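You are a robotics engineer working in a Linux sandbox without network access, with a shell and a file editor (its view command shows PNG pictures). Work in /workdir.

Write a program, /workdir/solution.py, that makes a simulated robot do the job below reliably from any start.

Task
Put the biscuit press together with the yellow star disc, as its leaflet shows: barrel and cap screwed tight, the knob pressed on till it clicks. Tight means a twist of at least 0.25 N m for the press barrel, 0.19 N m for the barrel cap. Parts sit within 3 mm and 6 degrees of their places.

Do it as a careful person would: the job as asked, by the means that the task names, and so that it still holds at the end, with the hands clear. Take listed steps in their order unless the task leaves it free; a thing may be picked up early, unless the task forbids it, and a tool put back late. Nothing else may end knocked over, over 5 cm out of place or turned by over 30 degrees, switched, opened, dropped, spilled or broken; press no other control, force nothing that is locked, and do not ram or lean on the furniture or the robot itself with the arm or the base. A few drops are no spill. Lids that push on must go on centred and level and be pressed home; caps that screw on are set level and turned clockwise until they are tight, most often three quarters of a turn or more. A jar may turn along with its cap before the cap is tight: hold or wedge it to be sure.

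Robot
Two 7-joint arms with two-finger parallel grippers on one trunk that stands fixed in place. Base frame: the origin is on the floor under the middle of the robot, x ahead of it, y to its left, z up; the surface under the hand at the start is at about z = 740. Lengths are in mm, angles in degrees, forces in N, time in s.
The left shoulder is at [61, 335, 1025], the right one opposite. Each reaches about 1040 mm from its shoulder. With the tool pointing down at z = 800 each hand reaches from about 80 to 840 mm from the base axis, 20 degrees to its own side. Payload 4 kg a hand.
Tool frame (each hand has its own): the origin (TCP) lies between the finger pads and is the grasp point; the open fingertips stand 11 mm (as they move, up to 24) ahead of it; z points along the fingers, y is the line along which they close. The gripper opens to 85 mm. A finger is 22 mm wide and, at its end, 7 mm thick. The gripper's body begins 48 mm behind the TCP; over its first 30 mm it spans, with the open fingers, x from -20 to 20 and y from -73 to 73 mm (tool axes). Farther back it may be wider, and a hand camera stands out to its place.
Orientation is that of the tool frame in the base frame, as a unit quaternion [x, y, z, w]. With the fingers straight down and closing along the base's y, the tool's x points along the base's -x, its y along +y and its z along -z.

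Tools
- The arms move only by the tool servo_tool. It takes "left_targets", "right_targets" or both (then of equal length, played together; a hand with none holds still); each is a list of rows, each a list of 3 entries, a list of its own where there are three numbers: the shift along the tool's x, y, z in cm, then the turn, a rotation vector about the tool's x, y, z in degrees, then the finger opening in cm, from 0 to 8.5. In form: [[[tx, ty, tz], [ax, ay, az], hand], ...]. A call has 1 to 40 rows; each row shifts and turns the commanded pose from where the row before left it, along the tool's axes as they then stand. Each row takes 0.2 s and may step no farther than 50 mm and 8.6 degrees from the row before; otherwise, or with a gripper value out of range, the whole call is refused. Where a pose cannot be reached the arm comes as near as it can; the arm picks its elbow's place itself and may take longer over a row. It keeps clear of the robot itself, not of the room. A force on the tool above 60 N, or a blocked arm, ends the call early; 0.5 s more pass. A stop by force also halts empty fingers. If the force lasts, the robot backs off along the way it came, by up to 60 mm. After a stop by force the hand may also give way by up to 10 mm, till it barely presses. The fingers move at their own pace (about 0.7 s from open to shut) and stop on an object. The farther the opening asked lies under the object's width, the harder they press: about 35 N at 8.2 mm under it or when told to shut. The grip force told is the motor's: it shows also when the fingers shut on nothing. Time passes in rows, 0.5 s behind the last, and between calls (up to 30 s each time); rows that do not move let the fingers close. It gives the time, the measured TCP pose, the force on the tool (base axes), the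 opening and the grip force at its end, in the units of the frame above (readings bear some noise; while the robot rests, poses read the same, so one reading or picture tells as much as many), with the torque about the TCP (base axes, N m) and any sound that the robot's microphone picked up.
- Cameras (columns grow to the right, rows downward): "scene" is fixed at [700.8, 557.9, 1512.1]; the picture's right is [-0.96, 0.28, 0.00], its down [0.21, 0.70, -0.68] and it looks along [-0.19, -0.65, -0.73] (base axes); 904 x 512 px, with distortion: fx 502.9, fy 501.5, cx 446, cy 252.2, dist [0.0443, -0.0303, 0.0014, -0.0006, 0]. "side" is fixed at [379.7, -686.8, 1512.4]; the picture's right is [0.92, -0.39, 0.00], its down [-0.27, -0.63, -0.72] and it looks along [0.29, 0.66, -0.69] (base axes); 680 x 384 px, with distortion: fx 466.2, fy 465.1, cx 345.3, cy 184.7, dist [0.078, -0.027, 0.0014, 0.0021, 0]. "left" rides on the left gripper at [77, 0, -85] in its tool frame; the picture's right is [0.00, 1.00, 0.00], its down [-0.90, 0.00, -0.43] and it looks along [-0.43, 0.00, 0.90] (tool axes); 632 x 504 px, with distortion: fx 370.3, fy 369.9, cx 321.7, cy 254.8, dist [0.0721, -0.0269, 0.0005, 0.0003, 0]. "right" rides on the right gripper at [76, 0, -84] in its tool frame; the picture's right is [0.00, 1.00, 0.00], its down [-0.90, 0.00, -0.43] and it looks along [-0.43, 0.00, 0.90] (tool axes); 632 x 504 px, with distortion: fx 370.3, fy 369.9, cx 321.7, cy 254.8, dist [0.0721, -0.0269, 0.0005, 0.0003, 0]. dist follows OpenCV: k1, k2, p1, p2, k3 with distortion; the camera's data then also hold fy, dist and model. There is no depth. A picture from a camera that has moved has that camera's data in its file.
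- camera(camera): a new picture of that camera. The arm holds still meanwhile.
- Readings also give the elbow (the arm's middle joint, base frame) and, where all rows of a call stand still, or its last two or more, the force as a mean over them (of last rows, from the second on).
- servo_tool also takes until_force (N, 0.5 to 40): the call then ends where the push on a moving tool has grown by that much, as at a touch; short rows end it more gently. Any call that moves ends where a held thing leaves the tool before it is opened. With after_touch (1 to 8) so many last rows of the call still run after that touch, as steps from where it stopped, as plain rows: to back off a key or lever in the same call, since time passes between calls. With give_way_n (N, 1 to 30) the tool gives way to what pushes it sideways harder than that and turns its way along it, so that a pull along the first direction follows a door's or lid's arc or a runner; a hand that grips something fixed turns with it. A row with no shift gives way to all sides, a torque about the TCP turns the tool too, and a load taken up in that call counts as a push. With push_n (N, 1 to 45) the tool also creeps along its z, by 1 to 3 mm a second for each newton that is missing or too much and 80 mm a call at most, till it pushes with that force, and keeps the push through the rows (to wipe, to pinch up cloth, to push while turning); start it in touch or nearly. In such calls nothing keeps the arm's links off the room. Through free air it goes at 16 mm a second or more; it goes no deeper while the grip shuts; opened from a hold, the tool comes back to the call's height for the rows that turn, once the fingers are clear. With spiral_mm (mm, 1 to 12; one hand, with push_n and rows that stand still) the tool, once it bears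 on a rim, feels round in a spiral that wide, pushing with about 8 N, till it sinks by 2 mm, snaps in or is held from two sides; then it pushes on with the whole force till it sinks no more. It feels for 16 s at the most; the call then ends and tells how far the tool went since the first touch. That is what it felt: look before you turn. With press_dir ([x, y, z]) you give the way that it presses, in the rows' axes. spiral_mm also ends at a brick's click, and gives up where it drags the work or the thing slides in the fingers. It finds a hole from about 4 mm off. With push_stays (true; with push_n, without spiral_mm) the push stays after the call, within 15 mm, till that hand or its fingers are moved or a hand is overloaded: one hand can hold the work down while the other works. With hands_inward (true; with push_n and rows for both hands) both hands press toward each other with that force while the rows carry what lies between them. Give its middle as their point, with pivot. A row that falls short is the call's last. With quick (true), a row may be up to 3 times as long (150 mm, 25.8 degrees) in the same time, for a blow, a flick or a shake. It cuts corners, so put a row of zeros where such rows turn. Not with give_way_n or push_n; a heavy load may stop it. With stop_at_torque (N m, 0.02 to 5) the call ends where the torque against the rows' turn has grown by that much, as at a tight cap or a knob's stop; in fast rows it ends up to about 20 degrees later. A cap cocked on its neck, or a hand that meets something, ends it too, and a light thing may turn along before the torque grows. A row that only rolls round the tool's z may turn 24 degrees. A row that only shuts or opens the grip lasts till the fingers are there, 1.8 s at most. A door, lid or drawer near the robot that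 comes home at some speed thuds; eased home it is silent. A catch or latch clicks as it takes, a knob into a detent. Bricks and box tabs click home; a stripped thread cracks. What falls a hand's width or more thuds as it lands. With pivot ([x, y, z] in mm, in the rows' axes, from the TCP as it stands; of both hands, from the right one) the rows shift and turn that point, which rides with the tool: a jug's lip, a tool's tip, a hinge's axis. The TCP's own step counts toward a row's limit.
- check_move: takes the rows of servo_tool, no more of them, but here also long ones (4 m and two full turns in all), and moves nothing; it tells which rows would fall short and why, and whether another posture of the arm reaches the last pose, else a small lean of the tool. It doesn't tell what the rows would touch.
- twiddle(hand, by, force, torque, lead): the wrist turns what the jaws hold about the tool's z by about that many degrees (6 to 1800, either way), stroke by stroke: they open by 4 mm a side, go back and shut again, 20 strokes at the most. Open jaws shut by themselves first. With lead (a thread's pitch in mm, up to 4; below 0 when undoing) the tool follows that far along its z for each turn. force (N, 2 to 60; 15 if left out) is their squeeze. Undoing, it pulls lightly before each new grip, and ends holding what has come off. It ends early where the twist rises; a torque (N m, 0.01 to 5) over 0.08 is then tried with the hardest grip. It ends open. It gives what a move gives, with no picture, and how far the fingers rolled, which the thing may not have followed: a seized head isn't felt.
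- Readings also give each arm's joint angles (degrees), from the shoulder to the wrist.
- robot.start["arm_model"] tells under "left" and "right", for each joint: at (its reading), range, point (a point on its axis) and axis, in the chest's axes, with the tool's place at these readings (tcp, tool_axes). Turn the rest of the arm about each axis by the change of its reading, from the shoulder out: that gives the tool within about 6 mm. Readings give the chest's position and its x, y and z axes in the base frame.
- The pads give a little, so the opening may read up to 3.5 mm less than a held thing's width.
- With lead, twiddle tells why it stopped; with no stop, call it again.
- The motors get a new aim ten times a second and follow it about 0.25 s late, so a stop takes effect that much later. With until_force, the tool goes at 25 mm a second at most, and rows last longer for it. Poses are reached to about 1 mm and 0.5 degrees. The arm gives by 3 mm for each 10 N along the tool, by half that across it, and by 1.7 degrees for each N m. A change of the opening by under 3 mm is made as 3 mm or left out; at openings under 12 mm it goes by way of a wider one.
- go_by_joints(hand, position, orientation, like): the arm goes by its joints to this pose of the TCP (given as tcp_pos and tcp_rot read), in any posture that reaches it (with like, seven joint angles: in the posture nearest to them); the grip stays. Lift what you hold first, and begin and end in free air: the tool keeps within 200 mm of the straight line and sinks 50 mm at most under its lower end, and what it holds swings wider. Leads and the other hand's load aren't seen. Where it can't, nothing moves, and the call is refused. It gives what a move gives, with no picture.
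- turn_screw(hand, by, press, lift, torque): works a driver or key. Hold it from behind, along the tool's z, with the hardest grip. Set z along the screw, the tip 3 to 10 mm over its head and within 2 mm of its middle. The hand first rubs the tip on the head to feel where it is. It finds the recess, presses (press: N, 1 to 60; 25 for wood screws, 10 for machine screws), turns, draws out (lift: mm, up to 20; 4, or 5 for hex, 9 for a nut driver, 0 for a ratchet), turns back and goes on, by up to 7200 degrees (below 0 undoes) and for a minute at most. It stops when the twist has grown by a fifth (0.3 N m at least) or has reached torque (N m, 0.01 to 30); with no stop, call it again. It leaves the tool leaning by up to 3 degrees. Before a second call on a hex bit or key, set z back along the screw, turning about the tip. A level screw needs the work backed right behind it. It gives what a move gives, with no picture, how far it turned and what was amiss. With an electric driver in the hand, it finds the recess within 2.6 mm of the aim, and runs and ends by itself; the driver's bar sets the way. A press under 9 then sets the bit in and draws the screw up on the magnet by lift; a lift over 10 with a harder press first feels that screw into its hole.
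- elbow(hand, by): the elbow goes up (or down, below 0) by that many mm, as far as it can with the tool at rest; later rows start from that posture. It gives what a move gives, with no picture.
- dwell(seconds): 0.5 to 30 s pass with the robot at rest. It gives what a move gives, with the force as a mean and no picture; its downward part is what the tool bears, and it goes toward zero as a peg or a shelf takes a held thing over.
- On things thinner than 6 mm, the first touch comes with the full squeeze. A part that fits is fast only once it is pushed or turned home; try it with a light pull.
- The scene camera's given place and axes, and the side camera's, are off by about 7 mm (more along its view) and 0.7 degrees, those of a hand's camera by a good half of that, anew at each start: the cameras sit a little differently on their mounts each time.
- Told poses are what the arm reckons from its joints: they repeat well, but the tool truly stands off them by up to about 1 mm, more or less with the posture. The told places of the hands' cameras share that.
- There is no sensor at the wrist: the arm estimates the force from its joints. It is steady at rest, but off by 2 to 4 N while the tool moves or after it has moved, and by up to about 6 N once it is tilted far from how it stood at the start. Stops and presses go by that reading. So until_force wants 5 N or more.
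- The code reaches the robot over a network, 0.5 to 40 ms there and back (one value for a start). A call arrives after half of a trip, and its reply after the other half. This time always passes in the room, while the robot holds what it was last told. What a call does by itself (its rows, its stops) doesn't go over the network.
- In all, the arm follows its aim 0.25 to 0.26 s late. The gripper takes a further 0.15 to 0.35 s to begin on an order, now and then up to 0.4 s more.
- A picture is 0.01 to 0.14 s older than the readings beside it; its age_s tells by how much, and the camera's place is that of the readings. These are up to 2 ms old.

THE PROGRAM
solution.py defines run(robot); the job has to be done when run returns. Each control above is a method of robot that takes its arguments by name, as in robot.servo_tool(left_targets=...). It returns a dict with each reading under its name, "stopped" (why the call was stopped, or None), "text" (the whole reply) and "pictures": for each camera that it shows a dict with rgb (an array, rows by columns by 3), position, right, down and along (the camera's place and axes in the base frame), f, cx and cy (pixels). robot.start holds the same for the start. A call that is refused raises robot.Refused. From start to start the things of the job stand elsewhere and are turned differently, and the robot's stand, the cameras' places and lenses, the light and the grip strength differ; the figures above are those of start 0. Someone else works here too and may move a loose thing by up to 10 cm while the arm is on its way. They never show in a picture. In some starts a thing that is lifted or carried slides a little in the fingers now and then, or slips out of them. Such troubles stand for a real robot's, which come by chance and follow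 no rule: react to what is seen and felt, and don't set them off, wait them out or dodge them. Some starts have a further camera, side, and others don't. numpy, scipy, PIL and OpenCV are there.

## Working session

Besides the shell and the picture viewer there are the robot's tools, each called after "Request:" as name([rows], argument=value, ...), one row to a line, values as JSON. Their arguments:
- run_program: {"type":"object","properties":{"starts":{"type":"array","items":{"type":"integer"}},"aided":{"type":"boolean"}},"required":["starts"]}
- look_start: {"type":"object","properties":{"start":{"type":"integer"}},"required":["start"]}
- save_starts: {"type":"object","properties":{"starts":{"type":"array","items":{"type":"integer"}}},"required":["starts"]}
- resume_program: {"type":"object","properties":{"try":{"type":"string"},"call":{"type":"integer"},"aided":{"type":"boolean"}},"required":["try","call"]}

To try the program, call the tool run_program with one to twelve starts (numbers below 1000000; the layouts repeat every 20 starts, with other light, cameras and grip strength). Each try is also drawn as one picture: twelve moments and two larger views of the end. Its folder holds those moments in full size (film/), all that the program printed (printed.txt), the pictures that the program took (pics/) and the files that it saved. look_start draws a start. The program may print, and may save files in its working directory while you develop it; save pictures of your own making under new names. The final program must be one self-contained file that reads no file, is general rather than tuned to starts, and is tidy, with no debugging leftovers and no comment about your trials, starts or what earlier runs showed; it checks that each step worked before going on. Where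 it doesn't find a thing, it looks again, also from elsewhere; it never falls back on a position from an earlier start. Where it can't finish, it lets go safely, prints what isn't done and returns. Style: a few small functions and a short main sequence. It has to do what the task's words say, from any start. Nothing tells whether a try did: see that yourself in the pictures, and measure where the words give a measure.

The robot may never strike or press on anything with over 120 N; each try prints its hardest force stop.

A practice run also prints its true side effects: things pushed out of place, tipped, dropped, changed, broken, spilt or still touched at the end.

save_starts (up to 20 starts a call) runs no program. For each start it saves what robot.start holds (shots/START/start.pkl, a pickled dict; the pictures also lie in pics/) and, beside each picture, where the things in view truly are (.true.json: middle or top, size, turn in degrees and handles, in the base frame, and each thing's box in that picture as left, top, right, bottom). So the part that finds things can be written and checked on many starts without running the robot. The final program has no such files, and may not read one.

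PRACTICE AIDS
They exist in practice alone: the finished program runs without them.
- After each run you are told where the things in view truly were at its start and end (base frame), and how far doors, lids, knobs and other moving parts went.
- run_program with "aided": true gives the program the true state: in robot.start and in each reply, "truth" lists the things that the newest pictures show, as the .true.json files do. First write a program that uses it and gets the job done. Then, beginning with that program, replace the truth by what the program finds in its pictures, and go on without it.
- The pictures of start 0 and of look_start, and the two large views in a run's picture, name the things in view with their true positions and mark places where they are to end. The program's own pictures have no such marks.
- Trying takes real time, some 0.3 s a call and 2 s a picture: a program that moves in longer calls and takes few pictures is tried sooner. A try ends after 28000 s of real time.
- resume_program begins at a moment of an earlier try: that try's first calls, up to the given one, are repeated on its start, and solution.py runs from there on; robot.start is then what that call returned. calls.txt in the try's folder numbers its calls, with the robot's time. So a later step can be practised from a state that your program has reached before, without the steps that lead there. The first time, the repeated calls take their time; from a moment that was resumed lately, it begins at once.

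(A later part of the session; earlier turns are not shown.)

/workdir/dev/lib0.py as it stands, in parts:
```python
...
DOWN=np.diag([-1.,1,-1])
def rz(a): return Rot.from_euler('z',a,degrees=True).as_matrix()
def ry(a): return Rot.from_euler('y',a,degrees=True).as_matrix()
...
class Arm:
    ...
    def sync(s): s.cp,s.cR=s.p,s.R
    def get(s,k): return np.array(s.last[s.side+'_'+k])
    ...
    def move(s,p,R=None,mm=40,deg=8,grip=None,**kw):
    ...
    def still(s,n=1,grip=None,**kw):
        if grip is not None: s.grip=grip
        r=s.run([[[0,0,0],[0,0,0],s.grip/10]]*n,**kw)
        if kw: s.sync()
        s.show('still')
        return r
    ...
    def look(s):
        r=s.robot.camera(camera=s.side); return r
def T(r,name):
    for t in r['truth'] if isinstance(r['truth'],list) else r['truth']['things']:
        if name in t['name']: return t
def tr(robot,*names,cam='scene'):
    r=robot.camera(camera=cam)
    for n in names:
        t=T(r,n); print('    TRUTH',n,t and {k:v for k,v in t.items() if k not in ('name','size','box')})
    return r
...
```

```bash
cd /workdir; d=$(ls -d runs/* | tail -1); echo $d; sed "s/ J \[[^]]*\]//; s/'tilt': 0, //; s/'centre': //" $d/printed.txt | cut -c1-260 | head -64; ls $d/pics | grep png | tr '\n' ' '; tail -9 $d/calls.txt
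```

```text
runs/010_start5
R move [640.5 -74.7 920.6] [640.5 -75.3 920.8] yaw -14.9 F [-0.7  0.   0.4] T [-0.03 -0.16 -0.04] w 70.0 0.0 t 254.9 
L joints [589.   13.3 924.5] yaw 120.3 F [-0.2  2.4 -1.3] T [-0.24  0.02  0.02] w 30.0 0.1 t 264.8 
L move [602.79 -10.42 792.23] [602.3 -10.4 791.3] yaw 120.1 F [-1.3  1.9  0.1] T [-0.17 -0.01  0.08] w 80.8 0.0 t 266.3 
L move [634.52 -65.37 762.65] [634.5 -65.8 762.2] yaw 120.0 F [-0.7  2.6 -0.4] T [-0.28  0.14 -0.02] w 80.8 0.1 t 268.6 
L still [634.4 -65.8 762.6] yaw 120.1 F [-0.3  2.1 -0.1] T [-0.2   0.11 -0.04] w 57.6 24.8 t 270.4 
R move [639.5 -74.  883. ] [639.4 -73.2 882.4] yaw -14.9 F [-0.9  1.1  0. ] T [-0.19 -0.25  0.01] w 70.0 0.1 t 271.2 
R twiddle [639.8 -74.7 878.8] yaw -12.5 F [0.7 1.3 0.2] T [-0.18  0.1   0.01] w 70.8 0.1 t 338.6 fingers rolled: 694.0 | strokes: 7 | stopped: the twist at the wrist rose to the torque asked for
    TRUTH barrel cap {[640.0, -75.0, 872.0], 'yaw': -102.0, 'foot_top_z': [862.0, 882.0]}
    TRUTH press barrel {[640.0, -75.0, 814.0], 'yaw': -169.0, 'foot_top_z': [757.0, 872.0]}
    TRUTH foot {[640.0, -75.0, 753.0], 'yaw': -87.0, 'foot_top_z': [740.0, 765.0]}
L still [634.3 -65.8 762.6] yaw 120.1 F [-0.9  2.2  1.2] T [-0.12  0.09 -0.1 ] w 57.6 24.8 t 339.6 
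R move [639.8 -74.7 879.8] [639.8 -74.6 879.6] yaw -12.5 F [0.8 1.2 1.4] T [-0.14  0.12 -0.01] w 70.8 0.2 t 340.3 
R still [639.8 -74.8 879.9] yaw -12.5 F [0.9 0.9 1.6] T [-0.1   0.12 -0.01] w 56.8 24.9 t 342.0 
L still [634.3 -65.9 762.6] yaw 120.1 F [-1.   2.   1.1] T [-0.15  0.07 -0.07] w 57.6 24.6 t 342.9 
R roll 2 [639.6 -74.6 879.9] yaw -13.8 F [-0.6  0.8  1.3] T [-0.14 -0.08  0.32] w 56.8 24.6 t 344.2 
L still [634.2 -65.8 762.6] yaw 119.6 F [-0.5  2.   1.3] T [-0.04  0.1  -0.33] w 57.6 24.4 t 345.1 
    TRUTH barrel cap {[639.0, -75.0, 872.0], 'yaw': -104.0, 'foot_top_z': [862.0, 882.0]}
    TRUTH press barrel {[639.0, -75.0, 814.0], 'yaw': -169.0, 'foot_top_z': [757.0, 872.0]}
    TRUTH foot {[639.0, -75.0, 753.0], 'yaw': -88.0, 'foot_top_z': [740.0, 765.0]}
R roll 2 [639.7 -74.6 879.9] yaw -15.7 F [0.3 0.9 1.9] T [-0.17  0.09  0.32] w 56.8 24.5 t 346.4 
L still [634.2 -65.8 762.6] yaw 119.6 F [-0.7  2.3  1.3] T [-0.15  0.16 -0.37] w 57.6 24.5 t 347.3 
    TRUTH barrel cap {[639.0, -75.0, 872.0], 'yaw': -106.0, 'foot_top_z': [862.0, 882.0]}
    TRUTH press barrel {[639.0, -75.0, 814.0], 'yaw': -170.0, 'foot_top_z': [757.0, 872.0]}
    TRUTH foot {[639.0, -75.0, 753.0], 'yaw': -88.0, 'foot_top_z': [740.0, 765.0]}
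R roll 2 [639.7 -74.6 879.9] yaw -17.5 F [-0.2 -0.9  0.3] T [ 0.12 -0.07  0.58] w 56.8 24.3 t 348.7 
L still [634.1 -65.7 762.6] yaw 119.2 F [-0.2  1.9  1.7] T [-0.07  0.   -0.57] w 57.6 24.4 t 349.6 
    TRUTH barrel cap {[639.0, -75.0, 872.0], 'yaw': -107.0, 'foot_top_z': [862.0, 882.0]}
    TRUTH press barrel {[639.0, -75.0, 814.0], 'yaw': -170.0, 'foot_top_z': [757.0, 872.0]}
    TRUTH foot {[639.0, -75.0, 753.0], 'yaw': -88.0, 'foot_top_z': [740.0, 765.0]}
R roll 2 [640.  -74.7 879.8] yaw -19.6 F [-0.2  0.   1.1] T [-0.05 -0.11  0.51] w 56.8 24.4 t 350.9 
L still [634.1 -65.7 762.7] yaw 119.4 F [-0.8  2.   1.8] T [-0.09  0.02 -0.49] w 57.6 24.4 t 351.8 
    TRUTH barrel cap {[639.0, -75.0, 872.0], 'yaw': -107.0, 'foot_top_z': [862.0, 882.0]}
    TRUTH press barrel {[639.0, -75.0, 814.0], 'yaw': -171.0, 'foot_top_z': [757.0, 872.0]}
    TRUTH foot {[639.0, -75.0, 753.0], 'yaw': -88.0, 'foot_top_z': [740.0, 765.0]}
R roll 2 [640.  -74.7 879.7] yaw -21.7 F [-1.3 -0.2  2. ] T [-0.05 -0.29  0.47] w 56.8 24.8 t 353.1 
L still [634.1 -65.7 762.7] yaw 119.5 F [-0.9  2.   1.9] T [-0.05  0.07 -0.48] w 57.6 24.7 t 354.1 
    TRUTH barrel cap {[639.0, -75.0, 872.0], 'yaw': -107.0, 'foot_top_z': [862.0, 882.0]}
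    TRUTH press barrel {[639.0, -75.0, 814.0], 'yaw': -171.0, 'foot_top_z': [757.0, 872.0]}
    TRUTH foot {[639.0, -75.0, 753.0], 'yaw': -88.0, 'foot_top_z': [740.0, 765.0]}
R roll 2 [640.1 -74.7 879.5] yaw -24.0 F [0.8 0.8 0.9] T [-0.24 -0.01  0.37] w 56.4 23.6 t 355.4 
L still [634.2 -65.7 762.6] yaw 119.6 F [-0.9  1.9  1.8] T [-0.05  0.01 -0.37] w 57.6 24.4 t 356.3 
    TRUTH barrel cap {[639.0, -75.0, 872.0], 'yaw': -107.0, 'foot_top_z': [862.0, 882.0]}
    TRUTH press barrel {[639.0, -75.0, 814.0], 'yaw': -171.0, 'foot_top_z': [757.0, 872.0]}
    TRUTH foot {[639.0, -75.0, 753.0], 'yaw': -88.0, 'foot_top_z': [740.0, 765.0]}
R roll 2 [639.5 -74.9 879.6] yaw -25.9 F [1.1 1.1 0.3] T [-0.15 -0.2   0.23] w 56.4 23.5 t 358.4 
L still [634.  -65.9 762.7] yaw 119.2 F [-1.5  1.4  1.7] T [ 0.01 -0.08 -0.27] w 57.6 25.0 t 359.3 
    TRUTH barrel cap {[639.0, -75.0, 872.0], 'yaw': -107.0, 'foot_top_z': [862.0, 882.0]}
    TRUTH press barrel {[639.0, -75.0, 815.0], 'yaw': -171.0, 'foot_top_z': [757.0, 872.0]}
    TRUTH foot {[639.0, -75.0, 753.0], 'yaw': -88.0, 'foot_top_z': [740.0, 765.0]}
R roll 2 [639.6 -75.  879.5] yaw -27.5 F [0.1 0.6 0. ] T [-0.16 -0.23  0.37] w 56.0 22.3 t 360.6 
L still [634.  -65.8 762.7] yaw 119.4 F [-1.7  1.4  1.6] T [-0.07  0.03 -0.43] w 57.6 24.4 t 361.5 
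    TRUTH barrel cap {[639.0, -75.0, 872.0], 'yaw': -108.0, 'foot_top_z': [862.0, 882.0]}
    TRUTH press barrel {[639.0, -75.0, 815.0], 'yaw': -172.0, 'foot_top_z': [757.0, 872.0]}
    TRUTH foot {[639.0, -75.0, 753.0], 'yaw': -88.0, 'foot_top_z': [740.0, 765.0]}
R still [639.6 -75.  879.5] yaw -28.7 F [-0.4  1.3  0.5] T [-0.23 -0.1   0.03] w 70.4 0.1 t 362.9 
L still [634.6 -65.6 762.6] yaw 120.0 F [0.6 2.7 1.8] T [-0.14 -0.02 -0.05] w 57.6 24.3 t 363.8 
R move [639.8 -74.6 979.6] [638.9 -75.5 979.8] yaw -28.7 F [-0.9  0.4  0.1] T [ 0.   -0.17  0.  ] w 70.4 0.0 t 364.9 
L still [634.2 -65.8 762.6] yaw 120.2 F [-0.4  2.   1.4] T [-0.21  0.02  0.01] w 80.0 0.1 t 366.2 
L move [602.79 -10.42 792.23] [602.  -11.7 792.1] yaw 120.1 F [-0.4  1.9 -1.5] T [-0.33 -0.22 -0.08] w 80.0 0.2 t 367.1 
L move [602.79  89.58 942.23] [602.3  89.5 942.7] yaw 120.2 F [-0.7  1.7 -2.2] T [-0.27 -0.2  -0.17] w 80.0 0.1 t 368.6 
R move [ 733. -197.  960.] [ 733.7 -195.3  959.5] yaw -14.8 F [-0.1  1.5  0.8] T [-0.12 -0.15  0.11] w 55.2 0.2 t 370.7 
R move [ 733. -197.  800.] [ 733.6 -195.9  798.7] yaw -14.8 F [1.  0.4 1.4] T [-0.03  0.02  0.09] w 55.2 0.0 t 372.2 
R move [ 733. -197.  772.] [ 734.6 -196.1  771.6] yaw -14.8 F [-0.9  1.6 -0.2] T [-0.32 -0.16  0.12] w 55.2 0.1 t 373.7 
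R still [ 734.6 -196.2  771.6] yaw -14.8 F [-0.8  1.7 -0.3] T [-0.33 -0.15  0.13] w 35.6 24.7 t 374.8 
199_scene.png 201_right.png 204_left.png 209_right.png 212_scene.png 219_scene.png 222_scene.png 225_scene.png 228_scene.png 231_scene.png 234_scene.png 237_scene.png 240_scene.png 244_right.png 250_right.png 253_right.png 256_right.png 259_right.png 260_scene.png 262_right.png 263_scene.png 220 377.1 s servo_tool
221 379.2 s servo_tool
222 379.2 s camera
223 384.4 s servo_tool
224 384.4 s camera
225 384.5 s camera
226 401.6 s servo_tool
227 401.6 s camera
228 401.6 s camera
```

```bash
cd /workdir; cat dev/lib0.py > solution.py; cat >> solution.py <<'E'
def run(robot):
    R=Arm(robot,'right'); L=Arm(robot,'left')
    R.grip=0
    for i in range(8):
        R.move(R.cp+[0,0,-1.5],mm=0.5)
        print(R.last['text'].count('click'))
    tr(robot,'knob','press plunger'); R.look()
    R.move(R.cp+[0,0,10],mm=1); R.sync()
    R.move(R.cp+[0,0,8],mm=1); tr(robot,'knob','press plunger')
    R.still(1,grip=55); tr(robot,'knob','press plunger')
    R.move(R.cp+[0,0,50]); R.look(); R.still(1,grip=0)
    R.move(R.cp+[0,0,-50],mm=1,until_force=35); tr(robot,'knob','press plunger')
    R.move(R.cp+[0,0,80],grip=85); tr(robot,'knob','press plunger')
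E
```

```text
(no output)
```

Request:
resume_program(try="runs/010_start5", call=225, aided=true)

```text
start 5: the program ran to its end; ended at 416 s after 23 calls; force stops 0; side effects: none; picture: runs/011_start5/film.png
truly, at the start (base frame, mm): biscuit press foot middle [638.0, -73.0, 752.0], turned -77.0 degrees; yellow star disc middle [694.0, -295.0, 761.0], turned 78.0 degrees; press plunger middle [778.0, 93.0, 813.0], turned -135.0 degrees; press barrel middle [494.0, -139.0, 763.0], turned -30.0 degrees; barrel cap middle [479.0, -22.0, 750.0], turned -105.0 degrees; plunger knob middle [733.0, -197.0, 754.0], turned -58.0 degrees; pressing block middle [580.0, 335.0, 752.0], turned 90.0 degrees; pink flower disc middle [618.0, -279.0, 761.0], turned 78.0 degrees; pressing block middle [670.0, 335.0, 752.0], turned 90.0 degrees; disc rest middle [694.0, -295.0, 749.0], turned 168.0 degrees
truly, at the end (base frame, mm): biscuit press foot middle [639.0, -75.0, 752.0], turned -87.0 degrees; yellow star disc middle [640.0, -74.0, 754.0], turned 67.0 degrees; press plunger middle [639.0, -74.0, 830.0], turned -135.0 degrees; press barrel middle [639.0, -75.0, 814.0], turned -171.0 degrees; barrel cap middle [639.0, -75.0, 872.0], turned -107.0 degrees; plunger knob middle [639.0, -74.0, 910.0], turned -54.0 degrees; pressing block middle [580.0, 335.0, 752.0], turned 90.0 degrees; pressing block middle [670.0, 335.0, 752.0], turned 90.0 degrees; pink flower disc middle [618.0, -279.0, 761.0], turned 78.0 degrees; thrust collar middle [755.0, 335.0, 744.0], turned 90.0 degrees; disc rest middle [694.0, -295.0, 749.0], turned 168.0 degrees; carton leaflet middle [936.0, 130.0, 873.0], turned 90.0 degrees; green clover disc middle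 [770.0, -312.0, 761.0], turned 78.0 degrees; strainer plate middle [590.0, 440.0, 748.0], turned 90.0 degrees; pressing plate middle [710.0, 440.0, 753.0], turned 90.0 degrees; biscuit press leaflet middle [930.0, -314.0, 873.0], turned -92.0 degrees
.6  5.1] T [ 0.   -0.02  0.09] w 35.6 24.9 t 391.4 J [ 42  56  51  51 140 -87 -18] 
0
R move [640.4 -73.4 924.4] [639.8 -74.3 927.8] yaw -14.3 F [0.  0.2 7.4] T [-0.04 -0.09  0.1 ] w 35.6 24.9 t 392.5 J [ 42  56  51  52 140 -87 -18] 
0
R move [640.4 -73.4 922.9] [639.8 -73.8 927.7] yaw -14.3 F [-0.6  0.3  8.8] T [-0.15 -0.14  0.08] w 35.6 25.0 t 393.6 J [ 42  56  51  52 140 -86 -18] 
0
    TRUTH knob {'centre': [638.0, -73.0, 910.0], 'yaw': -58.0, 'tilt': 0, 'foot_top_z': [895.0, 924.0]}
    TRUTH press plunger {'centre': [639.0, -74.0, 830.0], 'yaw': -135.0, 'tilt': 0, 'foot_top_z': [757.0, 904.0]}
R move [640.4 -73.4 932.9] [639.2 -73.7 931.8] yaw -14.3 F [ 0.  -0.3  1.1] T [ 0.02  0.03 -0.04] w 35.6 24.7 t 396.2 J [ 42  55  51  51 140 -87 -19] 
R move [639.2 -73.7 939.8] [638.9 -73.6 940.1] yaw -14.3 F [0.8 1.1 0.4] T [-0.18  0.14 -0.14] w 35.6 25.3 t 398.3 J [ 42  55  51  50 140 -88 -19] 
    TRUTH knob {'centre': [637.0, -73.0, 922.0], 'yaw': -58.0, 'tilt': 0, 'foot_top_z': [908.0, 937.0]}
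    TRUTH press plunger {'centre': [639.0, -74.0, 830.0], 'yaw': -135.0, 'tilt': 0, 'foot_top_z': [757.0, 904.0]}
R still [638.9 -73.6 940.2] yaw -14.3 F [1.2 1.  0.5] T [-0.17  0.2  -0.14] w 55.2 0.0 t 399.6 J [ 42  55  51  50 140 -88 -19] 
    TRUTH knob {'centre': [639.0, -75.0, 910.0], 'yaw': -55.0, 'tilt': 0, 'foot_top_z': [895.0, 924.0]}
    TRUTH press plunger {'centre': [639.0, -74.0, 830.0], 'yaw': -135.0, 'tilt': 0, 'foot_top_z': [757.0, 904.0]}
R move [639.2 -73.7 989.8] [639.6 -74.4 990.4] yaw -14.4 F [-0.4  2.1  1.6] T [-0.35 -0.05  0.07] w 55.2 0.2 t 400.6 J [ 39  54  52  42 141 -96 -22] 
R still [639.3 -74.2 990.4] yaw -14.4 F [-0.7  2.6  2.1] T [-0.39 -0.11  0.05] w 0.0 18.2 t 402.3 J [ 39  54  52  42 141 -96 -22] 
R move [639.2 -73.7 939.8] [640.3 -73.5 948.1] yaw -14.3 F [-1.7  1.  11.2] T [-0.2  -0.14  0.11] w 0.0 15.2 t 414.1 J [ 41  55  51  49 140 -89 -19] 
    TRUTH knob {'centre': [640.0, -74.0, 910.0], 'yaw': -54.0, 'tilt': 0, 'foot_top_z': [895.0, 924.0]}
    TRUTH press plunger {'centre': [640.0, -74.0, 830.0], 'yaw': -135.0, 'tilt': 0, 'foot_top_z': [757.0, 904.0]}
R move [ 639.2  -73.7 1019.8] [ 639.6  -73.5 1021.6] yaw -14.4 F [-0.8  1.5  0.6] T [-0.18 -0.34 -0.08] w 85.2 0.0 t 415.5 J [  38   53   52   37  140 -100  -24] 
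    TRUTH knob {'centre': [639.0, -74.0, 910.0], 'yaw': -54.0, 'tilt': 0, 'foot_top_z': [895.0, 924.0]}
    TRUTH press plunger {'centre': [639.0, -74.0, 830.0], 'yaw': -135.0, 'tilt': 0, 'foot_top_z': [757.0, 904.0]}
```

```bash
cd /workdir; d=$(ls -d runs/* | tail -1); echo $d; sed "s/ J \[[^]]*\]//; s/'tilt': 0, //; s/'centre': //" $d/printed.txt | cut -c1-260 | head -14
```

```text
runs/011_start5
R move [640.4 -73.4 933.4] [640.2 -73.  934.6] yaw -14.3 F [0.1 0.9 3.2] T [-0.22 -0.05 -0.05] w 35.6 24.9 t 384.4 
0
R move [640.4 -73.4 931.9] [639.3 -73.5 932.2] yaw -14.3 F [0.3 0.7 0.1] T [-0.11 -0.01 -0.03] w 35.6 25.1 t 386.2 
0
R move [640.4 -73.4 930.4] [639.4 -73.6 930.7] yaw -14.3 F [ 0.3 -0.8  0.8] T [0.07 0.   0.01] w 35.6 25.4 t 387.3 
0
R move [640.4 -73.4 928.9] [639.2 -73.8 928.4] yaw -14.3 F [ 0.  -0.1  0.7] T [-0.02 -0.08  0.11] w 35.6 24.9 t 388.5 
0
R move [640.4 -73.4 927.4] [639.5 -73.9 927.9] yaw -14.3 F [ 0.9 -0.8  3. ] T [0.07 0.   0.11] w 35.6 25.0 t 390.3 
0
R move [640.4 -73.4 925.9] [640.  -74.1 927.8] yaw -14.3 F [ 0.3 -0.6  5.1] T [ 0.   -0.02  0.09] w 35.6 24.9 t 391.4 
0
R move [640.4 -73.4 924.4] [639.8 -74.3 927.8] yaw -14.3 F [0.  0.2 7.4] T [-0.04 -0.09  0.1 ] w 35.6 24.9 t 392.5 
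0
```

```bash
cd /workdir; tail -5 runs/011_start5/calls.txt; cat dev/lib0.py > solution.py; cat >> solution.py <<'E'
def run(robot):
    R=Arm(robot,'right'); L=Arm(robot,'left')
    R.grip=0
    for n in (12,14,16,18,20,23,26,30):
        r=R.still(5,push_n=n)
        if 'click' in r['text']: print(r['text'], r.keys()); break
    tr(robot,'knob','press plunger')
    R.move(R.cp+[0,0,80]); R.sync(); R.still(1,grip=85); R.look(); tr(robot,'knob','press plunger')
E
```

```text
244 411.6 s servo_tool
245 414.1 s servo_tool
246 414.1 s camera
247 415.5 s servo_tool
248 415.5 s camera
```

Request:
resume_program(try="runs/011_start5", call=245, aided=true)

```text
start 5: the program ran to its end; ended at 429 s after 13 calls; force stops 0; side effects: none; picture: runs/012_start5/film.png
truly, at the start (base frame, mm): biscuit press foot middle [638.0, -73.0, 752.0], turned -77.0 degrees; yellow star disc middle [694.0, -295.0, 761.0], turned 78.0 degrees; press plunger middle [778.0, 93.0, 813.0], turned -135.0 degrees; press barrel middle [494.0, -139.0, 763.0], turned -30.0 degrees; barrel cap middle [479.0, -22.0, 750.0], turned -105.0 degrees; plunger knob middle [733.0, -197.0, 754.0], turned -58.0 degrees; pressing block middle [580.0, 335.0, 752.0], turned 90.0 degrees; pink flower disc middle [618.0, -279.0, 761.0], turned 78.0 degrees; pressing block middle [670.0, 335.0, 752.0], turned 90.0 degrees; disc rest middle [694.0, -295.0, 749.0], turned 168.0 degrees
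truly, at the end (base frame, mm): biscuit press foot middle [639.0, -75.0, 752.0], turned -87.0 degrees; yellow star disc middle [640.0, -74.0, 754.0], turned 67.0 degrees; press plunger middle [640.0, -74.0, 830.0], turned -135.0 degrees; press barrel middle [639.0, -75.0, 814.0], turned -171.0 degrees; barrel cap middle [639.0, -75.0, 872.0], turned -107.0 degrees; plunger knob middle [640.0, -74.0, 909.0], turned -54.0 degrees; pressing block middle [580.0, 335.0, 752.0], turned 90.0 degrees; pressing block middle [670.0, 335.0, 752.0], turned 90.0 degrees; pink flower disc middle [618.0, -279.0, 761.0], turned 78.0 degrees; disc rest middle [694.0, -295.0, 749.0], turned 168.0 degrees; thrust collar middle [755.0, 335.0, 744.0], turned 90.0 degrees; carton leaflet middle [936.0, 130.0, 873.0], turned 90.0 degrees; green clover disc middle [770.0, -312.0, 761.0], turned 78.0 degrees; strainer plate middle [590.0, 440.0, 748.0], turned 90.0 degrees; biscuit press leaflet middle [930.0, -314.0, 873.0], turned -92.0 degrees; pressing plate middle [710.0, 440.0, 753.0], turned 90.0 degrees
R still [640.1 -73.9 948.2] yaw -14.3 F [-0.7  1.  12.3] T [-0.16 -0.01  0.1 ] w 0.0 15.5 t 415.6 J [ 41  55  52  49 140 -89 -19] 
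R still [640.  -73.9 948.2] yaw -14.3 F [-0.1  0.1 14.4] T [-0.04  0.04  0.11] w 0.0 15.0 t 417.1 J [ 41  55  52  49 140 -89 -19] 
R still [640.2 -73.8 948.1] yaw -14.3 F [-0.8  0.4 15.2] T [-0.13 -0.05  0.11] w 0.0 14.7 t 418.6 J [ 41  55  52  50 140 -89 -19] 
R still [640.1 -73.6 947. ] yaw -14.3 F [ 0.2  1.6 17.6] T [-0.22  0.2   0.15] w 0.0 14.9 t 420.1 J [ 41  55  51  50 140 -89 -19] heard: snap
R still [640.2 -73.6 947. ] yaw -14.3 F [ 0.1  1.3 20. ] T [-0.18  0.21  0.15] w 0.0 15.3 t 421.6 J [ 41  55  51  50 140 -89 -19] 
R still [640.4 -73.4 946.9] yaw -14.3 F [-0.2  1.5 22.7] T [-0.23  0.23  0.15] w 0.0 15.4 t 423.1 J [ 41  55  51  50 140 -89 -19] 
R still [640.5 -73.4 946.9] yaw -14.3 F [-1.3  1.1 26.9] T [-0.25  0.29  0.16] w 0.0 15.6 t 424.6 J [ 41  55  51  50 140 -88 -19] 
R still [640.6 -73.2 946.9] yaw -14.3 F [-2.   0.4 30.7] T [-0.21  0.33  0.14] w 0.0 15.2 t 426.1 J [ 42  54  51  50 140 -88 -19] 
    TRUTH knob {'centre': [640.0, -74.0, 909.0], 'yaw': -54.0, 'tilt': 0, 'foot_top_z': [894.0, 923.0]}
    TRUTH press plunger {'centre': [640.0, -74.0, 830.0], 'yaw': -135.0, 'tilt': 0, 'foot_top_z': [757.0, 904.0]}
R move [ 640.6  -73.2 1026.9] [ 640.   -73.4 1006. ] yaw -14.4 F [-0.5 -0.3  0.8] T [ 0.07 -0.24 -0.08] w 0.0 18.7 t 427.3 J [ 38  53  52  39 140 -98 -23] 
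R still [ 640.   -73.4 1005.8] yaw -14.4 F [-0.2 -0.5  1.8] T [ 0.09 -0.17 -0.06] w 84.8 0.1 t 429.0 J [ 38  53  52  39 140 -98 -23] 
    TRUTH knob {'centre': [640.0, -74.0, 909.0], 'yaw': -54.0, 'tilt': 0, 'foot_top_z': [894.0, 923.0]}
    TRUTH press plunger {'centre': [640.0, -74.0, 830.0], 'yaw': -135.0, 'tilt': 0, 'foot_top_z': [757.0, 904.0]}
```

```bash
cd /workdir; cat dev/lib0.py > solution.py; cat >> solution.py <<'E'
def run(robot):
    R=Arm(robot,'right'); L=Arm(robot,'left')
    log=[]
    def shot(A,name):
        r=A.look(); log.append(dict(name=name,side=A.side,pic=r['pictures'][A.side],p=A.p,R=A.R,w=float(A.get('gripper_width')),J=A.get('joint angles'),truth=r['truth']))
    def yawto(A,p,y0,y1):
        for y in np.linspace(y0,y1,int(abs(y1-y0)//100)+2)[1:]: A.move(p,rz(y)@DOWN)
    things={n:np.array(T(robot.start,n)['centre'][:2]+[740.]) for n in ('foot','barrel cap','knob','press barrel','plunger')}
    things['plunger']=np.array(T(robot.start,'press plunger')['centre'][:2]+[740.])
    L.move([350,380,1050],DOWN); R.move([350,-380,1050],DOWN)
    for A,s in ((R,-1),(L,1)):
        f=things['foot']
        A.move(f+[0,0,250],rz(s*30)@DOWN); y0=30
        for y,h,dx,dy in ((30,200,0,0),(120,200,-50,60),(210,200,0,0),(210,120,40,-40),(210,50,0,0),(120,50,0,0),(30,50,0,0),(30,120,0,0),(30,200,60,-80)):
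            yawto(A,f+[dx,dy,h],s*y0,s*y); y0=y; shot(A,'foot')
        A.move(f+[0,0,220]); 
        for w in (85,58,46,10,0):
            A.move([380,s*200,900],grip=w); A.still(2); shot(A,'fingers')
        A.move([380,s*200,980],grip=85)
        if s==1:
            for n in ('barrel cap','knob','press barrel','plunger'):
                p=things[n]; h={'press barrel':85,'plunger':190}.get(n,55)
                A.move(p+[0,0,220],rz(s*20)@DOWN); A.move(p+[0,0,h]); shot(A,n)
                A.move(p+[0,0,h+10],rz(s*20)@ry(-35)@DOWN); shot(A,n)
                A.move(p+[0,0,h+30],rz(s*110)@DOWN); shot(A,n)
                A.move(p+[0,0,h],rz(s*200)@DOWN); shot(A,n)
                A.move(p+[0,0,220],rz(s*110)@DOWN); A.move(p+[0,0,220],rz(s*20)@DOWN)
        A.move([350,s*380,1050],rz(s*20)@DOWN)
    pickle.dump(log,open('log.pkl','wb'))
E
python3 - <<'E'
import pickle,numpy as np
from scipy.spatial.transform import Rotation as Rot
np.set_printoptions(precision=3,suppress=True,linewidth=160)
for s in range(0,20,2):
    st=pickle.load(open(f'/workdir/shots/{s}/start.pkl','rb'))
    for h in('left','right'):
        R=Rot.from_quat(st[h+'_tcp_rot']).as_matrix(); p=st['pictures'][h]
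        print(s,h[0],R.T@(p['position']-st[h+'_tcp_pos']),R.T@p['along'],p['cx'],p['cy'],p['dist'][:2],end=' | ')
    print()
E
```

```text
0 l [ 76.305  -1.195 -85.4  ] [-0.43  -0.001  0.903] 321.7 254.8 [ 0.072 -0.027] | 0 r [ 76.933   0.446 -83.954] [-0.429 -0.001  0.903] 321.7 254.8 [ 0.072 -0.027] | 
2 l [ 75.829  -0.312 -85.153] [-0.431 -0.002  0.902] 321.7 254.8 [ 0.072 -0.027] | 2 r [ 77.536  -0.534 -84.555] [-0.43  -0.002  0.903] 321.7 254.8 [ 0.072 -0.027] | 
4 l [ 77.999   0.656 -85.2  ] [-0.43  -0.001  0.903] 321.7 254.8 [ 0.072 -0.027] | 4 r [ 75.999   0.352 -84.7  ] [-0.431 -0.001  0.903] 321.7 254.8 [ 0.072 -0.027] | 
6 l [ 76.798   1.154 -85.   ] [-0.431  0.001  0.903] 321.7 254.8 [ 0.072 -0.027] | 6 r [ 76.401  -0.577 -85.001] [-0.431 -0.001  0.902] 321.7 254.8 [ 0.072 -0.027] | 
8 l [ 77.203  -1.346 -85.5  ] [-0.429 -0.001  0.903] 321.7 254.8 [ 0.072 -0.027] | 8 r [ 76.798   0.923 -84.898] [-0.429 -0.003  0.903] 321.7 254.8 [ 0.072 -0.027] | 
10 l [ 75.     0.25 -83.  ] [-0.43  -0.001  0.903] 321.7 254.8 [ 0.072 -0.027] | 10 r [ 77.331  -0.4   -84.755] [-0.43  -0.     0.903] 321.7 254.8 [ 0.072 -0.027] | 
12 l [ 77.502  -0.745 -85.1  ] [-0.431 -0.     0.903] 321.7 254.8 [ 0.072 -0.027] | 12 r [ 76.8   0.7 -84.9] [-0.431  0.     0.902] 321.7 254.8 [ 0.072 -0.027] | 
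14 l [ 76.998   0.854 -85.3  ] [-0.43   0.001  0.903] 321.7 254.8 [ 0.072 -0.027] | 14 r [ 75.931  -0.531 -84.653] [-0.43   0.     0.903] 321.7 254.8 [ 0.072 -0.027] | 
16 l [ 77.3  -0.7 -85.2] [-0.431 -0.001  0.903] 321.7 254.8 [ 0.072 -0.027] | 16 r [ 77.    0.4 -84.7] [-0.431 -0.001  0.902] 321.7 254.8 [ 0.072 -0.027] | 
18 l [ 77.999   0.456 -85.1  ] [-0.431 -0.001  0.902] 321.7 254.8 [ 0.072 -0.027] | 18 r [ 76.   -0.1 -84.8] [-0.432  0.001  0.902] 321.7 254.8 [ 0.072 -0.027] | 
```

Request:
run_program(starts=[18,38,58], aided=true)

```text
start 18: the program ran to its end; ended at 153 s after 120 calls; force stops 2, the hardest at 66 N; side effects: none; picture: runs/013_start18/film.png
truly, at the start (base frame, mm): biscuit press foot middle [638.0, -70.0, 752.0], turned -174.0 degrees; yellow star disc middle [589.0, -243.0, 761.0], turned 83.0 degrees; press plunger middle [460.0, 161.0, 813.0], turned 159.0 degrees; press barrel middle [525.0, -57.0, 763.0], turned -86.0 degrees; barrel cap middle [711.0, 222.0, 750.0], turned -59.0 degrees; plunger knob middle [514.0, 66.0, 754.0], turned -58.0 degrees; pink flower disc middle [511.0, -234.0, 761.0], turned 83.0 degrees; disc rest middle [589.0, -243.0, 749.0], turned 173.0 degrees; green clover disc middle [666.0, -253.0, 761.0], turned 83.0 degrees; pressing block middle [530.0, 385.0, 752.0], turned 90.0 degrees; pressing block middle [620.0, 385.0, 752.0], turned 90.0 degrees; thrust collar middle [705.0, 385.0, 744.0], turned 90.0 degrees; strainer plate middle [540.0, 490.0, 748.0], turned 90.0 degrees; biscuit press leaflet middle [892.0, -260.0, 873.0], turned -90.0 degrees; pressing plate middle [660.0, 490.0, 753.0], turned 90.0 degrees
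truly, at the end (base frame, mm): biscuit press foot middle [638.0, -70.0, 752.0], turned -174.0 degrees; yellow star disc middle [589.0, -243.0, 761.0], turned 83.0 degrees; press plunger middle [490.0, 133.0, 752.0], turned 122.0 degrees; press barrel middle [525.0, -57.0, 763.0], turned -86.0 degrees; barrel cap middle [711.0, 222.0, 750.0], turned -59.0 degrees; plunger knob middle [514.0, 66.0, 754.0], turned -58.0 degrees; pink flower disc middle [511.0, -234.0, 761.0], turned 83.0 degrees; pressing block middle [530.0, 385.0, 752.0], turned 90.0 degrees; strainer plate middle [540.0, 490.0, 748.0], turned 90.0 degrees; disc rest middle [589.0, -243.0, 749.0], turned 173.0 degrees; green clover disc middle [666.0, -253.0, 761.0], turned 83.0 degrees
yaw 21.7 F [ 0.   3.4 -0.7] T [-0.02 -0.09 -0.66] w 84.9 0.1 t 121.2 J [ 52  62 -25 105  95  86  17] stops so far: 2, the hardest at 66 N
L move [525. -57. 855.] [480.3   4.7 837.1] yaw 109.2 F [-0.6  3.3 -0.4] T [-0.24 -0.29 -0.54] w 84.9 0.1 t 124.3 J [ 30  47 -39 101  74  61 -39] stops so far: 2, the hardest at 66 N
L move [525. -57. 825.] [494.8  10.1 810.7] yaw -160.5 F [-2.   1.7 -0.7] T [-0.18 -0.33 -0.49] w 84.9 0.1 t 127.3 J [  34   47  -29  101   73   53 -128] stops so far: 2, the hardest at 66 N
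L move [525. -57. 960.] [429.3 -12.3 927.2] yaw 108.9 F [-0.4  2.9 -0.2] T [-0.25 -0.17 -0.47] w 84.9 0.0 t 130.2 J [ 31  38 -48  99  64  71 -33] stops so far: 2, the hardest at 66 N
L move [525. -57. 960.] [429.  -11.8 926.5] yaw 19.7 F [-0.5  3.5 -0.8] T [-0.34 -0.19 -0.59] w 84.9 0.1 t 133.2 J [ 25  44 -61  99  71  80  52] stops so far: 2, the hardest at 66 N
L move [460. 161. 960.] [364.7 204.8 930.7] yaw 19.8 F [-1.3  2.5  0. ] T [-0.28 -0.04 -0.5 ] w 84.9 0.1 t 135.6 J [-14  22 -78 135  68  59  51] stops so far: 2, the hardest at 66 N
L move [460. 161. 930.] [379.5 210.  904.6] yaw 19.8 F [-0.4  2.6 -0.6] T [-0.18 -0.15 -0.4 ] w 84.9 0.1 t 136.4 J [-10  27 -72 137  75  58  45] stops so far: 2, the hardest at 66 N
L move [460. 161. 940.] [377.3 208.8 909. ] yaw 19.9 F [-1.   3.  -1.3] T [-0.27 -0.26 -0.72] w 84.9 0.1 t 138.8 J [ 18  39 -66 145  84  85  12] left hand out of reach, approached as far as the arm can: row 3 (row 3: joint 4 at its end (1 is at the shoulder); short by 1.0 mm and 3.0 degrees) | stops so far: 2, the hardest at 66 N
L move [460. 161. 960.] [372.8 207.9 929.2] yaw 109.3 F [-0.2  2.3  0.1] T [-0.35 -0.13 -0.2 ] w 84.9 0.0 t 141.8 J [-31  28 -82 124  51  57 -10] stops so far: 2, the hardest at 66 N
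L move [460. 161. 930.] [379.9 210.  900.4] yaw -160.6 F [-0.6  1.9 -0.2] T [-0.27 -0.18 -0.14] w 84.9 0.1 t 144.8 J [-14  18 -53 127  42  41 -88] stops so far: 2, the hardest at 66 N
L move [460. 161. 960.] [372.6 208.2 928.9] yaw 109.3 F [-0.3  1.7 -0.4] T [-0.16 -0.12 -0.05] w 84.9 0.1 t 147.9 J [-31  28 -83 125  51  57 -10] stops so far: 2, the hardest at 66 N
L move [460. 161. 960.] [372.7 207.7 928.9] yaw 19.1 F [-1.4  2.7  0.1] T [-0.43 -0.28 -0.21] w 84.9 0.0 t 150.8 J [-29  46 -99 125  62  77  65] stops so far: 2, the hardest at 66 N
L move [ 350.  380. 1050.] [ 244.7  421.9 1006.2] yaw 19.2 F [-1.2  1.7  0.3] T [-0.23 -0.3  -0.28] w 84.9 0.0 t 152.8 J [ -84   60 -147  132   43  101   92] stops so far: 2, the hardest at 66 N

start 38: the program ran to its end; ended at 150 s after 120 calls; force stops 0; side effects: none; picture: runs/013_start38/film.png
truly, at the start (base frame, mm): biscuit press foot middle [638.0, -70.0, 752.0], turned -174.0 degrees; yellow star disc middle [589.0, -244.0, 761.0], turned 83.0 degrees; press plunger middle [460.0, 160.0, 813.0], turned 159.0 degrees; press barrel middle [525.0, -57.0, 763.0], turned -86.0 degrees; barrel cap middle [712.0, 221.0, 750.0], turned -59.0 degrees; plunger knob middle [514.0, 66.0, 754.0], turned -58.0 degrees; pink flower disc middle [511.0, -234.0, 761.0], turned 83.0 degrees; pressing block middle [530.0, 385.0, 752.0], turned 90.0 degrees; disc rest middle [589.0, -244.0, 749.0], turned 173.0 degrees; pressing block middle [620.0, 385.0, 752.0], turned 90.0 degrees; green clover disc middle [666.0, -253.0, 761.0], turned 83.0 degrees; strainer plate middle [540.0, 490.0, 748.0], turned 90.0 degrees; thrust collar middle [705.0, 385.0, 744.0], turned 90.0 degrees; pressing plate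 middle [660.0, 490.0, 753.0], turned 90.0 degrees
truly, at the end (base frame, mm): biscuit press foot middle [638.0, -70.0, 752.0], turned -174.0 degrees; yellow star disc middle [589.0, -244.0, 761.0], turned 83.0 degrees; press plunger middle [460.0, 160.0, 813.0], turned 159.0 degrees; press barrel middle [525.0, -57.0, 763.0], turned -86.0 degrees; barrel cap middle [712.0, 221.0, 750.0], turned -59.0 degrees; plunger knob middle [514.0, 66.0, 754.0], turned -58.0 degrees; pink flower disc middle [511.0, -234.0, 761.0], turned 83.0 degrees; disc rest middle [589.0, -244.0, 749.0], turned 173.0 degrees; strainer plate middle [540.0, 490.0, 748.0], turned 90.0 degrees; green clover disc middle [666.0, -253.0, 761.0], turned 83.0 degrees
5  64 -59] 
L move [514.  66. 960.] [434.7 310.9 988.7] yaw 101.1 F [ 0.1 -1.4  0. ] T [ 0.16 -0.12 -0.07] w 85.2 0.0 t 111.0 J [134 -59  80  94  46 102  24] 
L move [514.  66. 960.] [434.2 310.4 988.4] yaw 10.6 F [ 0.7 -2.  -2.1] T [ 0.2   0.07 -0.08] w 85.2 0.1 t 113.9 J [135 -59  79  94  46 102 114] 
L move [525. -57. 960.] [426.8 187.5 996.2] yaw 10.9 F [ 1.7 -3.5 -0.3] T [ 0.37  0.28 -0.19] w 85.2 0.0 t 115.3 J [151 -56  83  91  43  98 102] 
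L move [525. -57. 825.] [396.5 181.7 864.3] yaw 10.8 F [-0.2 -0.4  1.5] T [-0.09 -0.11 -0.03] w 85.2 0.0 t 116.7 J [152 -65  91 108  54  82  94] 
L move [525. -57. 835.] [399.7 182.  874.9] yaw 11.1 F [ 0.3 -1.7 -0.8] T [ 0.32  0.04 -0.06] w 85.2 0.1 t 118.3 J [159 -46  94 134  80  69  57] 
L move [525. -57. 855.] [403.4 182.5 894.2] yaw 100.9 F [ 0.3 -2.   0. ] T [ 0.22 -0.03 -0.19] w 85.2 0.1 t 121.3 J [153 -49 106 104  38  73  20] 
L move [525. -57. 825.] [397.3 181.4 864.9] yaw -168.9 F [ 1.5 -1.  -0.6] T [ 0.1   0.23 -0.11] w 85.2 0.1 t 124.2 J [164 -37 133 107  22  58 -52] 
L move [525. -57. 960.] [426.8 187.9 996.2] yaw 101.1 F [-0.4 -1.4 -0.8] T [ 0.08 -0.09  0.04] w 85.2 0.1 t 127.2 J [151 -43 100  91  31  88  26] 
L move [525. -57. 960.] [426.4 187.6 996. ] yaw 10.8 F [-0.6 -1.7 -1.9] T [ 0.14 -0.11 -0.06] w 85.2 0.0 t 130.2 J [152 -60  78  91  46 101  98] 
L move [460. 160. 960.] [396.5 411.4 991.8] yaw 10.9 F [-0.4 -0.5 -1.2] T [ 0.06 -0.13 -0.09] w 85.2 0.0 t 132.6 J [118 -58  77  98  45 104 125] 
L move [460. 160. 930.] [390.8 410.9 962.7] yaw 10.9 F [ 0.8 -0.2  1. ] T [0.05 0.08 0.11] w 85.2 0.1 t 134.1 J [117 -60  79 103  47 100 124] 
L move [460. 160. 940.] [392.3 411.1 972.7] yaw 11.1 F [ 1.  -2.6 -0.5] T [0.5  0.15 0.29] w 85.2 0.1 t 135.7 J [ 99 -54  58 131  65  79 107] 
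L move [460. 160. 960.] [396.9 412.  991.6] yaw 100.9 F [-0.1  0.   0.2] T [ 0.   -0.08 -0.02] w 85.2 0.1 t 138.7 J [116 -40  98  98  33  89  54] 
L move [460. 160. 930.] [390.5 410.8 963. ] yaw -168.9 F [ 0.5 -1.   0.6] T [0.03 0.02 0.01] w 85.2 0.1 t 141.6 J [125 -27 125 103  20  76 -18] 
L move [460. 160. 960.] [396.7 412.9 991.6] yaw 100.7 F [-0.1 -0.4 -2.8] T [-0.06  0.05 -0.06] w 85.2 0.0 t 144.6 J [116 -40  97  98  33  89  54] 
L move [460. 160. 960.] [396.9 411.9 992.4] yaw 10.7 F [ 1.3 -3.3  2.6] T [ 0.36  0.12 -0.14] w 85.2 0.1 t 147.5 J [118 -58  77  98  46 104 126] 
L move [ 350.  380. 1050.] [ 344.1  650.6 1085. ] yaw 11.0 F [ 0.2 -2.8 -1.2] T [ 0.36  0.   -0.14] w 85.2 0.1 t 150.2 J [ 97 -50  86  72  50 117 173]

start 58: the program ran to its end; ended at 153 s after 120 calls; force stops 2, the hardest at 82 N; side effects: none; picture: runs/013_start58/film.png
truly, at the start (base frame, mm): biscuit press foot middle [638.0, -70.0, 752.0], turned -174.0 degrees; yellow star disc middle [589.0, -244.0, 761.0], turned 83.0 degrees; press plunger middle [460.0, 160.0, 813.0], turned 159.0 degrees; press barrel middle [525.0, -57.0, 763.0], turned -86.0 degrees; barrel cap middle [712.0, 221.0, 750.0], turned -59.0 degrees; plunger knob middle [514.0, 66.0, 754.0], turned -58.0 degrees; pink flower disc middle [511.0, -234.0, 761.0], turned 83.0 degrees; disc rest middle [589.0, -244.0, 749.0], turned 173.0 degrees; green clover disc middle [666.0, -253.0, 761.0], turned 83.0 degrees; pressing block middle [530.0, 385.0, 752.0], turned 90.0 degrees; pressing block middle [620.0, 385.0, 752.0], turned 90.0 degrees; thrust collar middle [705.0, 385.0, 744.0], turned 90.0 degrees; strainer plate middle [540.0, 490.0, 748.0], turned 90.0 degrees; biscuit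 press leaflet middle [891.0, -260.0, 873.0], turned -90.0 degrees; pressing plate middle [660.0, 490.0, 753.0], turned 90.0 degrees
truly, at the end (base frame, mm): biscuit press foot middle [638.0, -70.0, 752.0], turned -174.0 degrees; yellow star disc middle [589.0, -244.0, 761.0], turned 83.0 degrees; press plunger middle [485.0, 130.0, 752.0], turned -38.0 degrees; press barrel middle [525.0, -57.0, 763.0], turned -86.0 degrees; barrel cap middle [712.0, 221.0, 750.0], turned -59.0 degrees; plunger knob middle [514.0, 66.0, 754.0], turned -58.0 degrees; pink flower disc middle [511.0, -234.0, 761.0], turned 83.0 degrees; pressing block middle [530.0, 385.0, 752.0], turned 90.0 degrees; strainer plate middle [540.0, 490.0, 748.0], turned 90.0 degrees; disc rest middle [589.0, -244.0, 749.0], turned 173.0 degrees; green clover disc middle [666.0, -253.0, 761.0], turned 83.0 degrees
3] T [-0.14 -0.09 -0.1 ] w 85.2 0.1 t 120.8 J [ 47  65 -32 105 100  93  17] stops so far: 2, the hardest at 82 N
L move [525. -57. 855.] [480.2   5.6 836.7] yaw 108.7 F [ 0.3  1.2 -1.7] T [-0.12 -0.14 -0.14] w 85.2 0.0 t 123.7 J [ 24  52 -51 102  81  71 -42] stops so far: 2, the hardest at 82 N
L move [525. -57. 825.] [496.1  10.6 811.8] yaw -160.9 F [ 0.3  0.4 -2.9] T [-0.03 -0.15 -0.08] w 85.2 0.1 t 126.8 J [  25   53  -45  102   82   65 -132] stops so far: 2, the hardest at 82 N
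L move [525. -57. 960.] [427.5 -11.4 925.7] yaw 108.6 F [ 1.2  0.  -0.9] T [ 0.1   0.19 -0.07] w 85.2 0.1 t 129.8 J [ 25  44 -60 100  71  80 -38] stops so far: 2, the hardest at 82 N
L move [525. -57. 960.] [427.9 -11.3 925.4] yaw 18.7 F [ 1.2  0.6 -0.1] T [ 0.    0.17 -0.03] w 85.2 0.1 t 132.8 J [ 22  50 -70 100  77  88  49] stops so far: 2, the hardest at 82 N
L move [460. 160. 960.] [366.5 206.3 930.1] yaw 19.0 F [ 1.1  0.1 -1.5] T [-0.12 -0.14  0.02] w 85.2 0.2 t 135.2 J [-15  35 -91 136  72  76  43] stops so far: 2, the hardest at 82 N
L move [460. 160. 930.] [381.6 211.9 905.4] yaw 19.1 F [ 0.8 -0.1 -2.2] T [-0.04 -0.25  0.01] w 85.2 0.0 t 136.7 J [-13  39 -85 138  78  74  40] stops so far: 2, the hardest at 82 N
L move [460. 160. 940.] [379.2 209.5 909.7] yaw 19.3 F [ 2.8  3.1 -0.2] T [-0.42  0.29 -0.45] w 85.2 0.0 t 138.6 J [ 13  58 -86 145  80 111   8] left hand out of reach, approached as far as the arm can: row 3 (row 3: joint 4 at its end (1 is at the shoulder); short by 2.0 mm and 4.0 degrees) | stops so far: 2, the hardest at 82 N
L move [460. 160. 960.] [375.  207.5 929.3] yaw 109.1 F [ 2.9 -1.3 -1.8] T [ 0.24  0.28 -0.01] w 85.2 0.1 t 141.5 J [ -28   49 -100  124   64   81  -27] stops so far: 2, the hardest at 82 N
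L move [460. 160. 930.] [381.4 210.6 900.3] yaw -161.0 F [0.8 0.5 0. ] T [-0.07  0.23 -0.05] w 85.2 0.0 t 144.4 J [ -27   35  -81  126   60   59 -108] stops so far: 2, the hardest at 82 N
L move [460. 160. 960.] [374.3 207.9 929.3] yaw 108.9 F [ 1.1 -0.6 -1.7] T [ 0.01 -0.07 -0.12] w 85.2 0.0 t 147.4 J [ -28   50 -101  124   64   82  -27] stops so far: 2, the hardest at 82 N
L move [460. 160. 960.] [374.5 208.3 929. ] yaw 18.9 F [ 0.5 -0.5 -0.1] T [-0.01  0.1   0.17] w 85.2 0.0 t 150.3 J [ -23   61 -110  124   68   96   56] stops so far: 2, the hardest at 82 N
L move [ 350.  380. 1050.] [ 249.   423.  1008.4] yaw 19.2 F [ 1.  -0.7 -0.7] T [-0.01  0.04 -0.25] w 85.2 0.1 t 153.0 J [ -82   61 -147  131   44  103   91] stops so far: 2, the hardest at 82 N
```

```bash
cd /workdir; ls runs/ runs/013*
```

```text
runs/:
002_start0
003_start5
004_start5
005_start5
006_start5
007_start0
008_start5
009_start5
010_start5
011_start5
012_start5
013_start18
013_start38
013_start58

runs/013_start18:
calls.txt
film
film.png
log.pkl
pics
printed.txt
solution.py

runs/013_start38:
calls.txt
film
film.png
log.pkl
pics
printed.txt
solution.py

runs/013_start58:
calls.txt
film
film.png
log.pkl
pics
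printed.txt
solution.py
```

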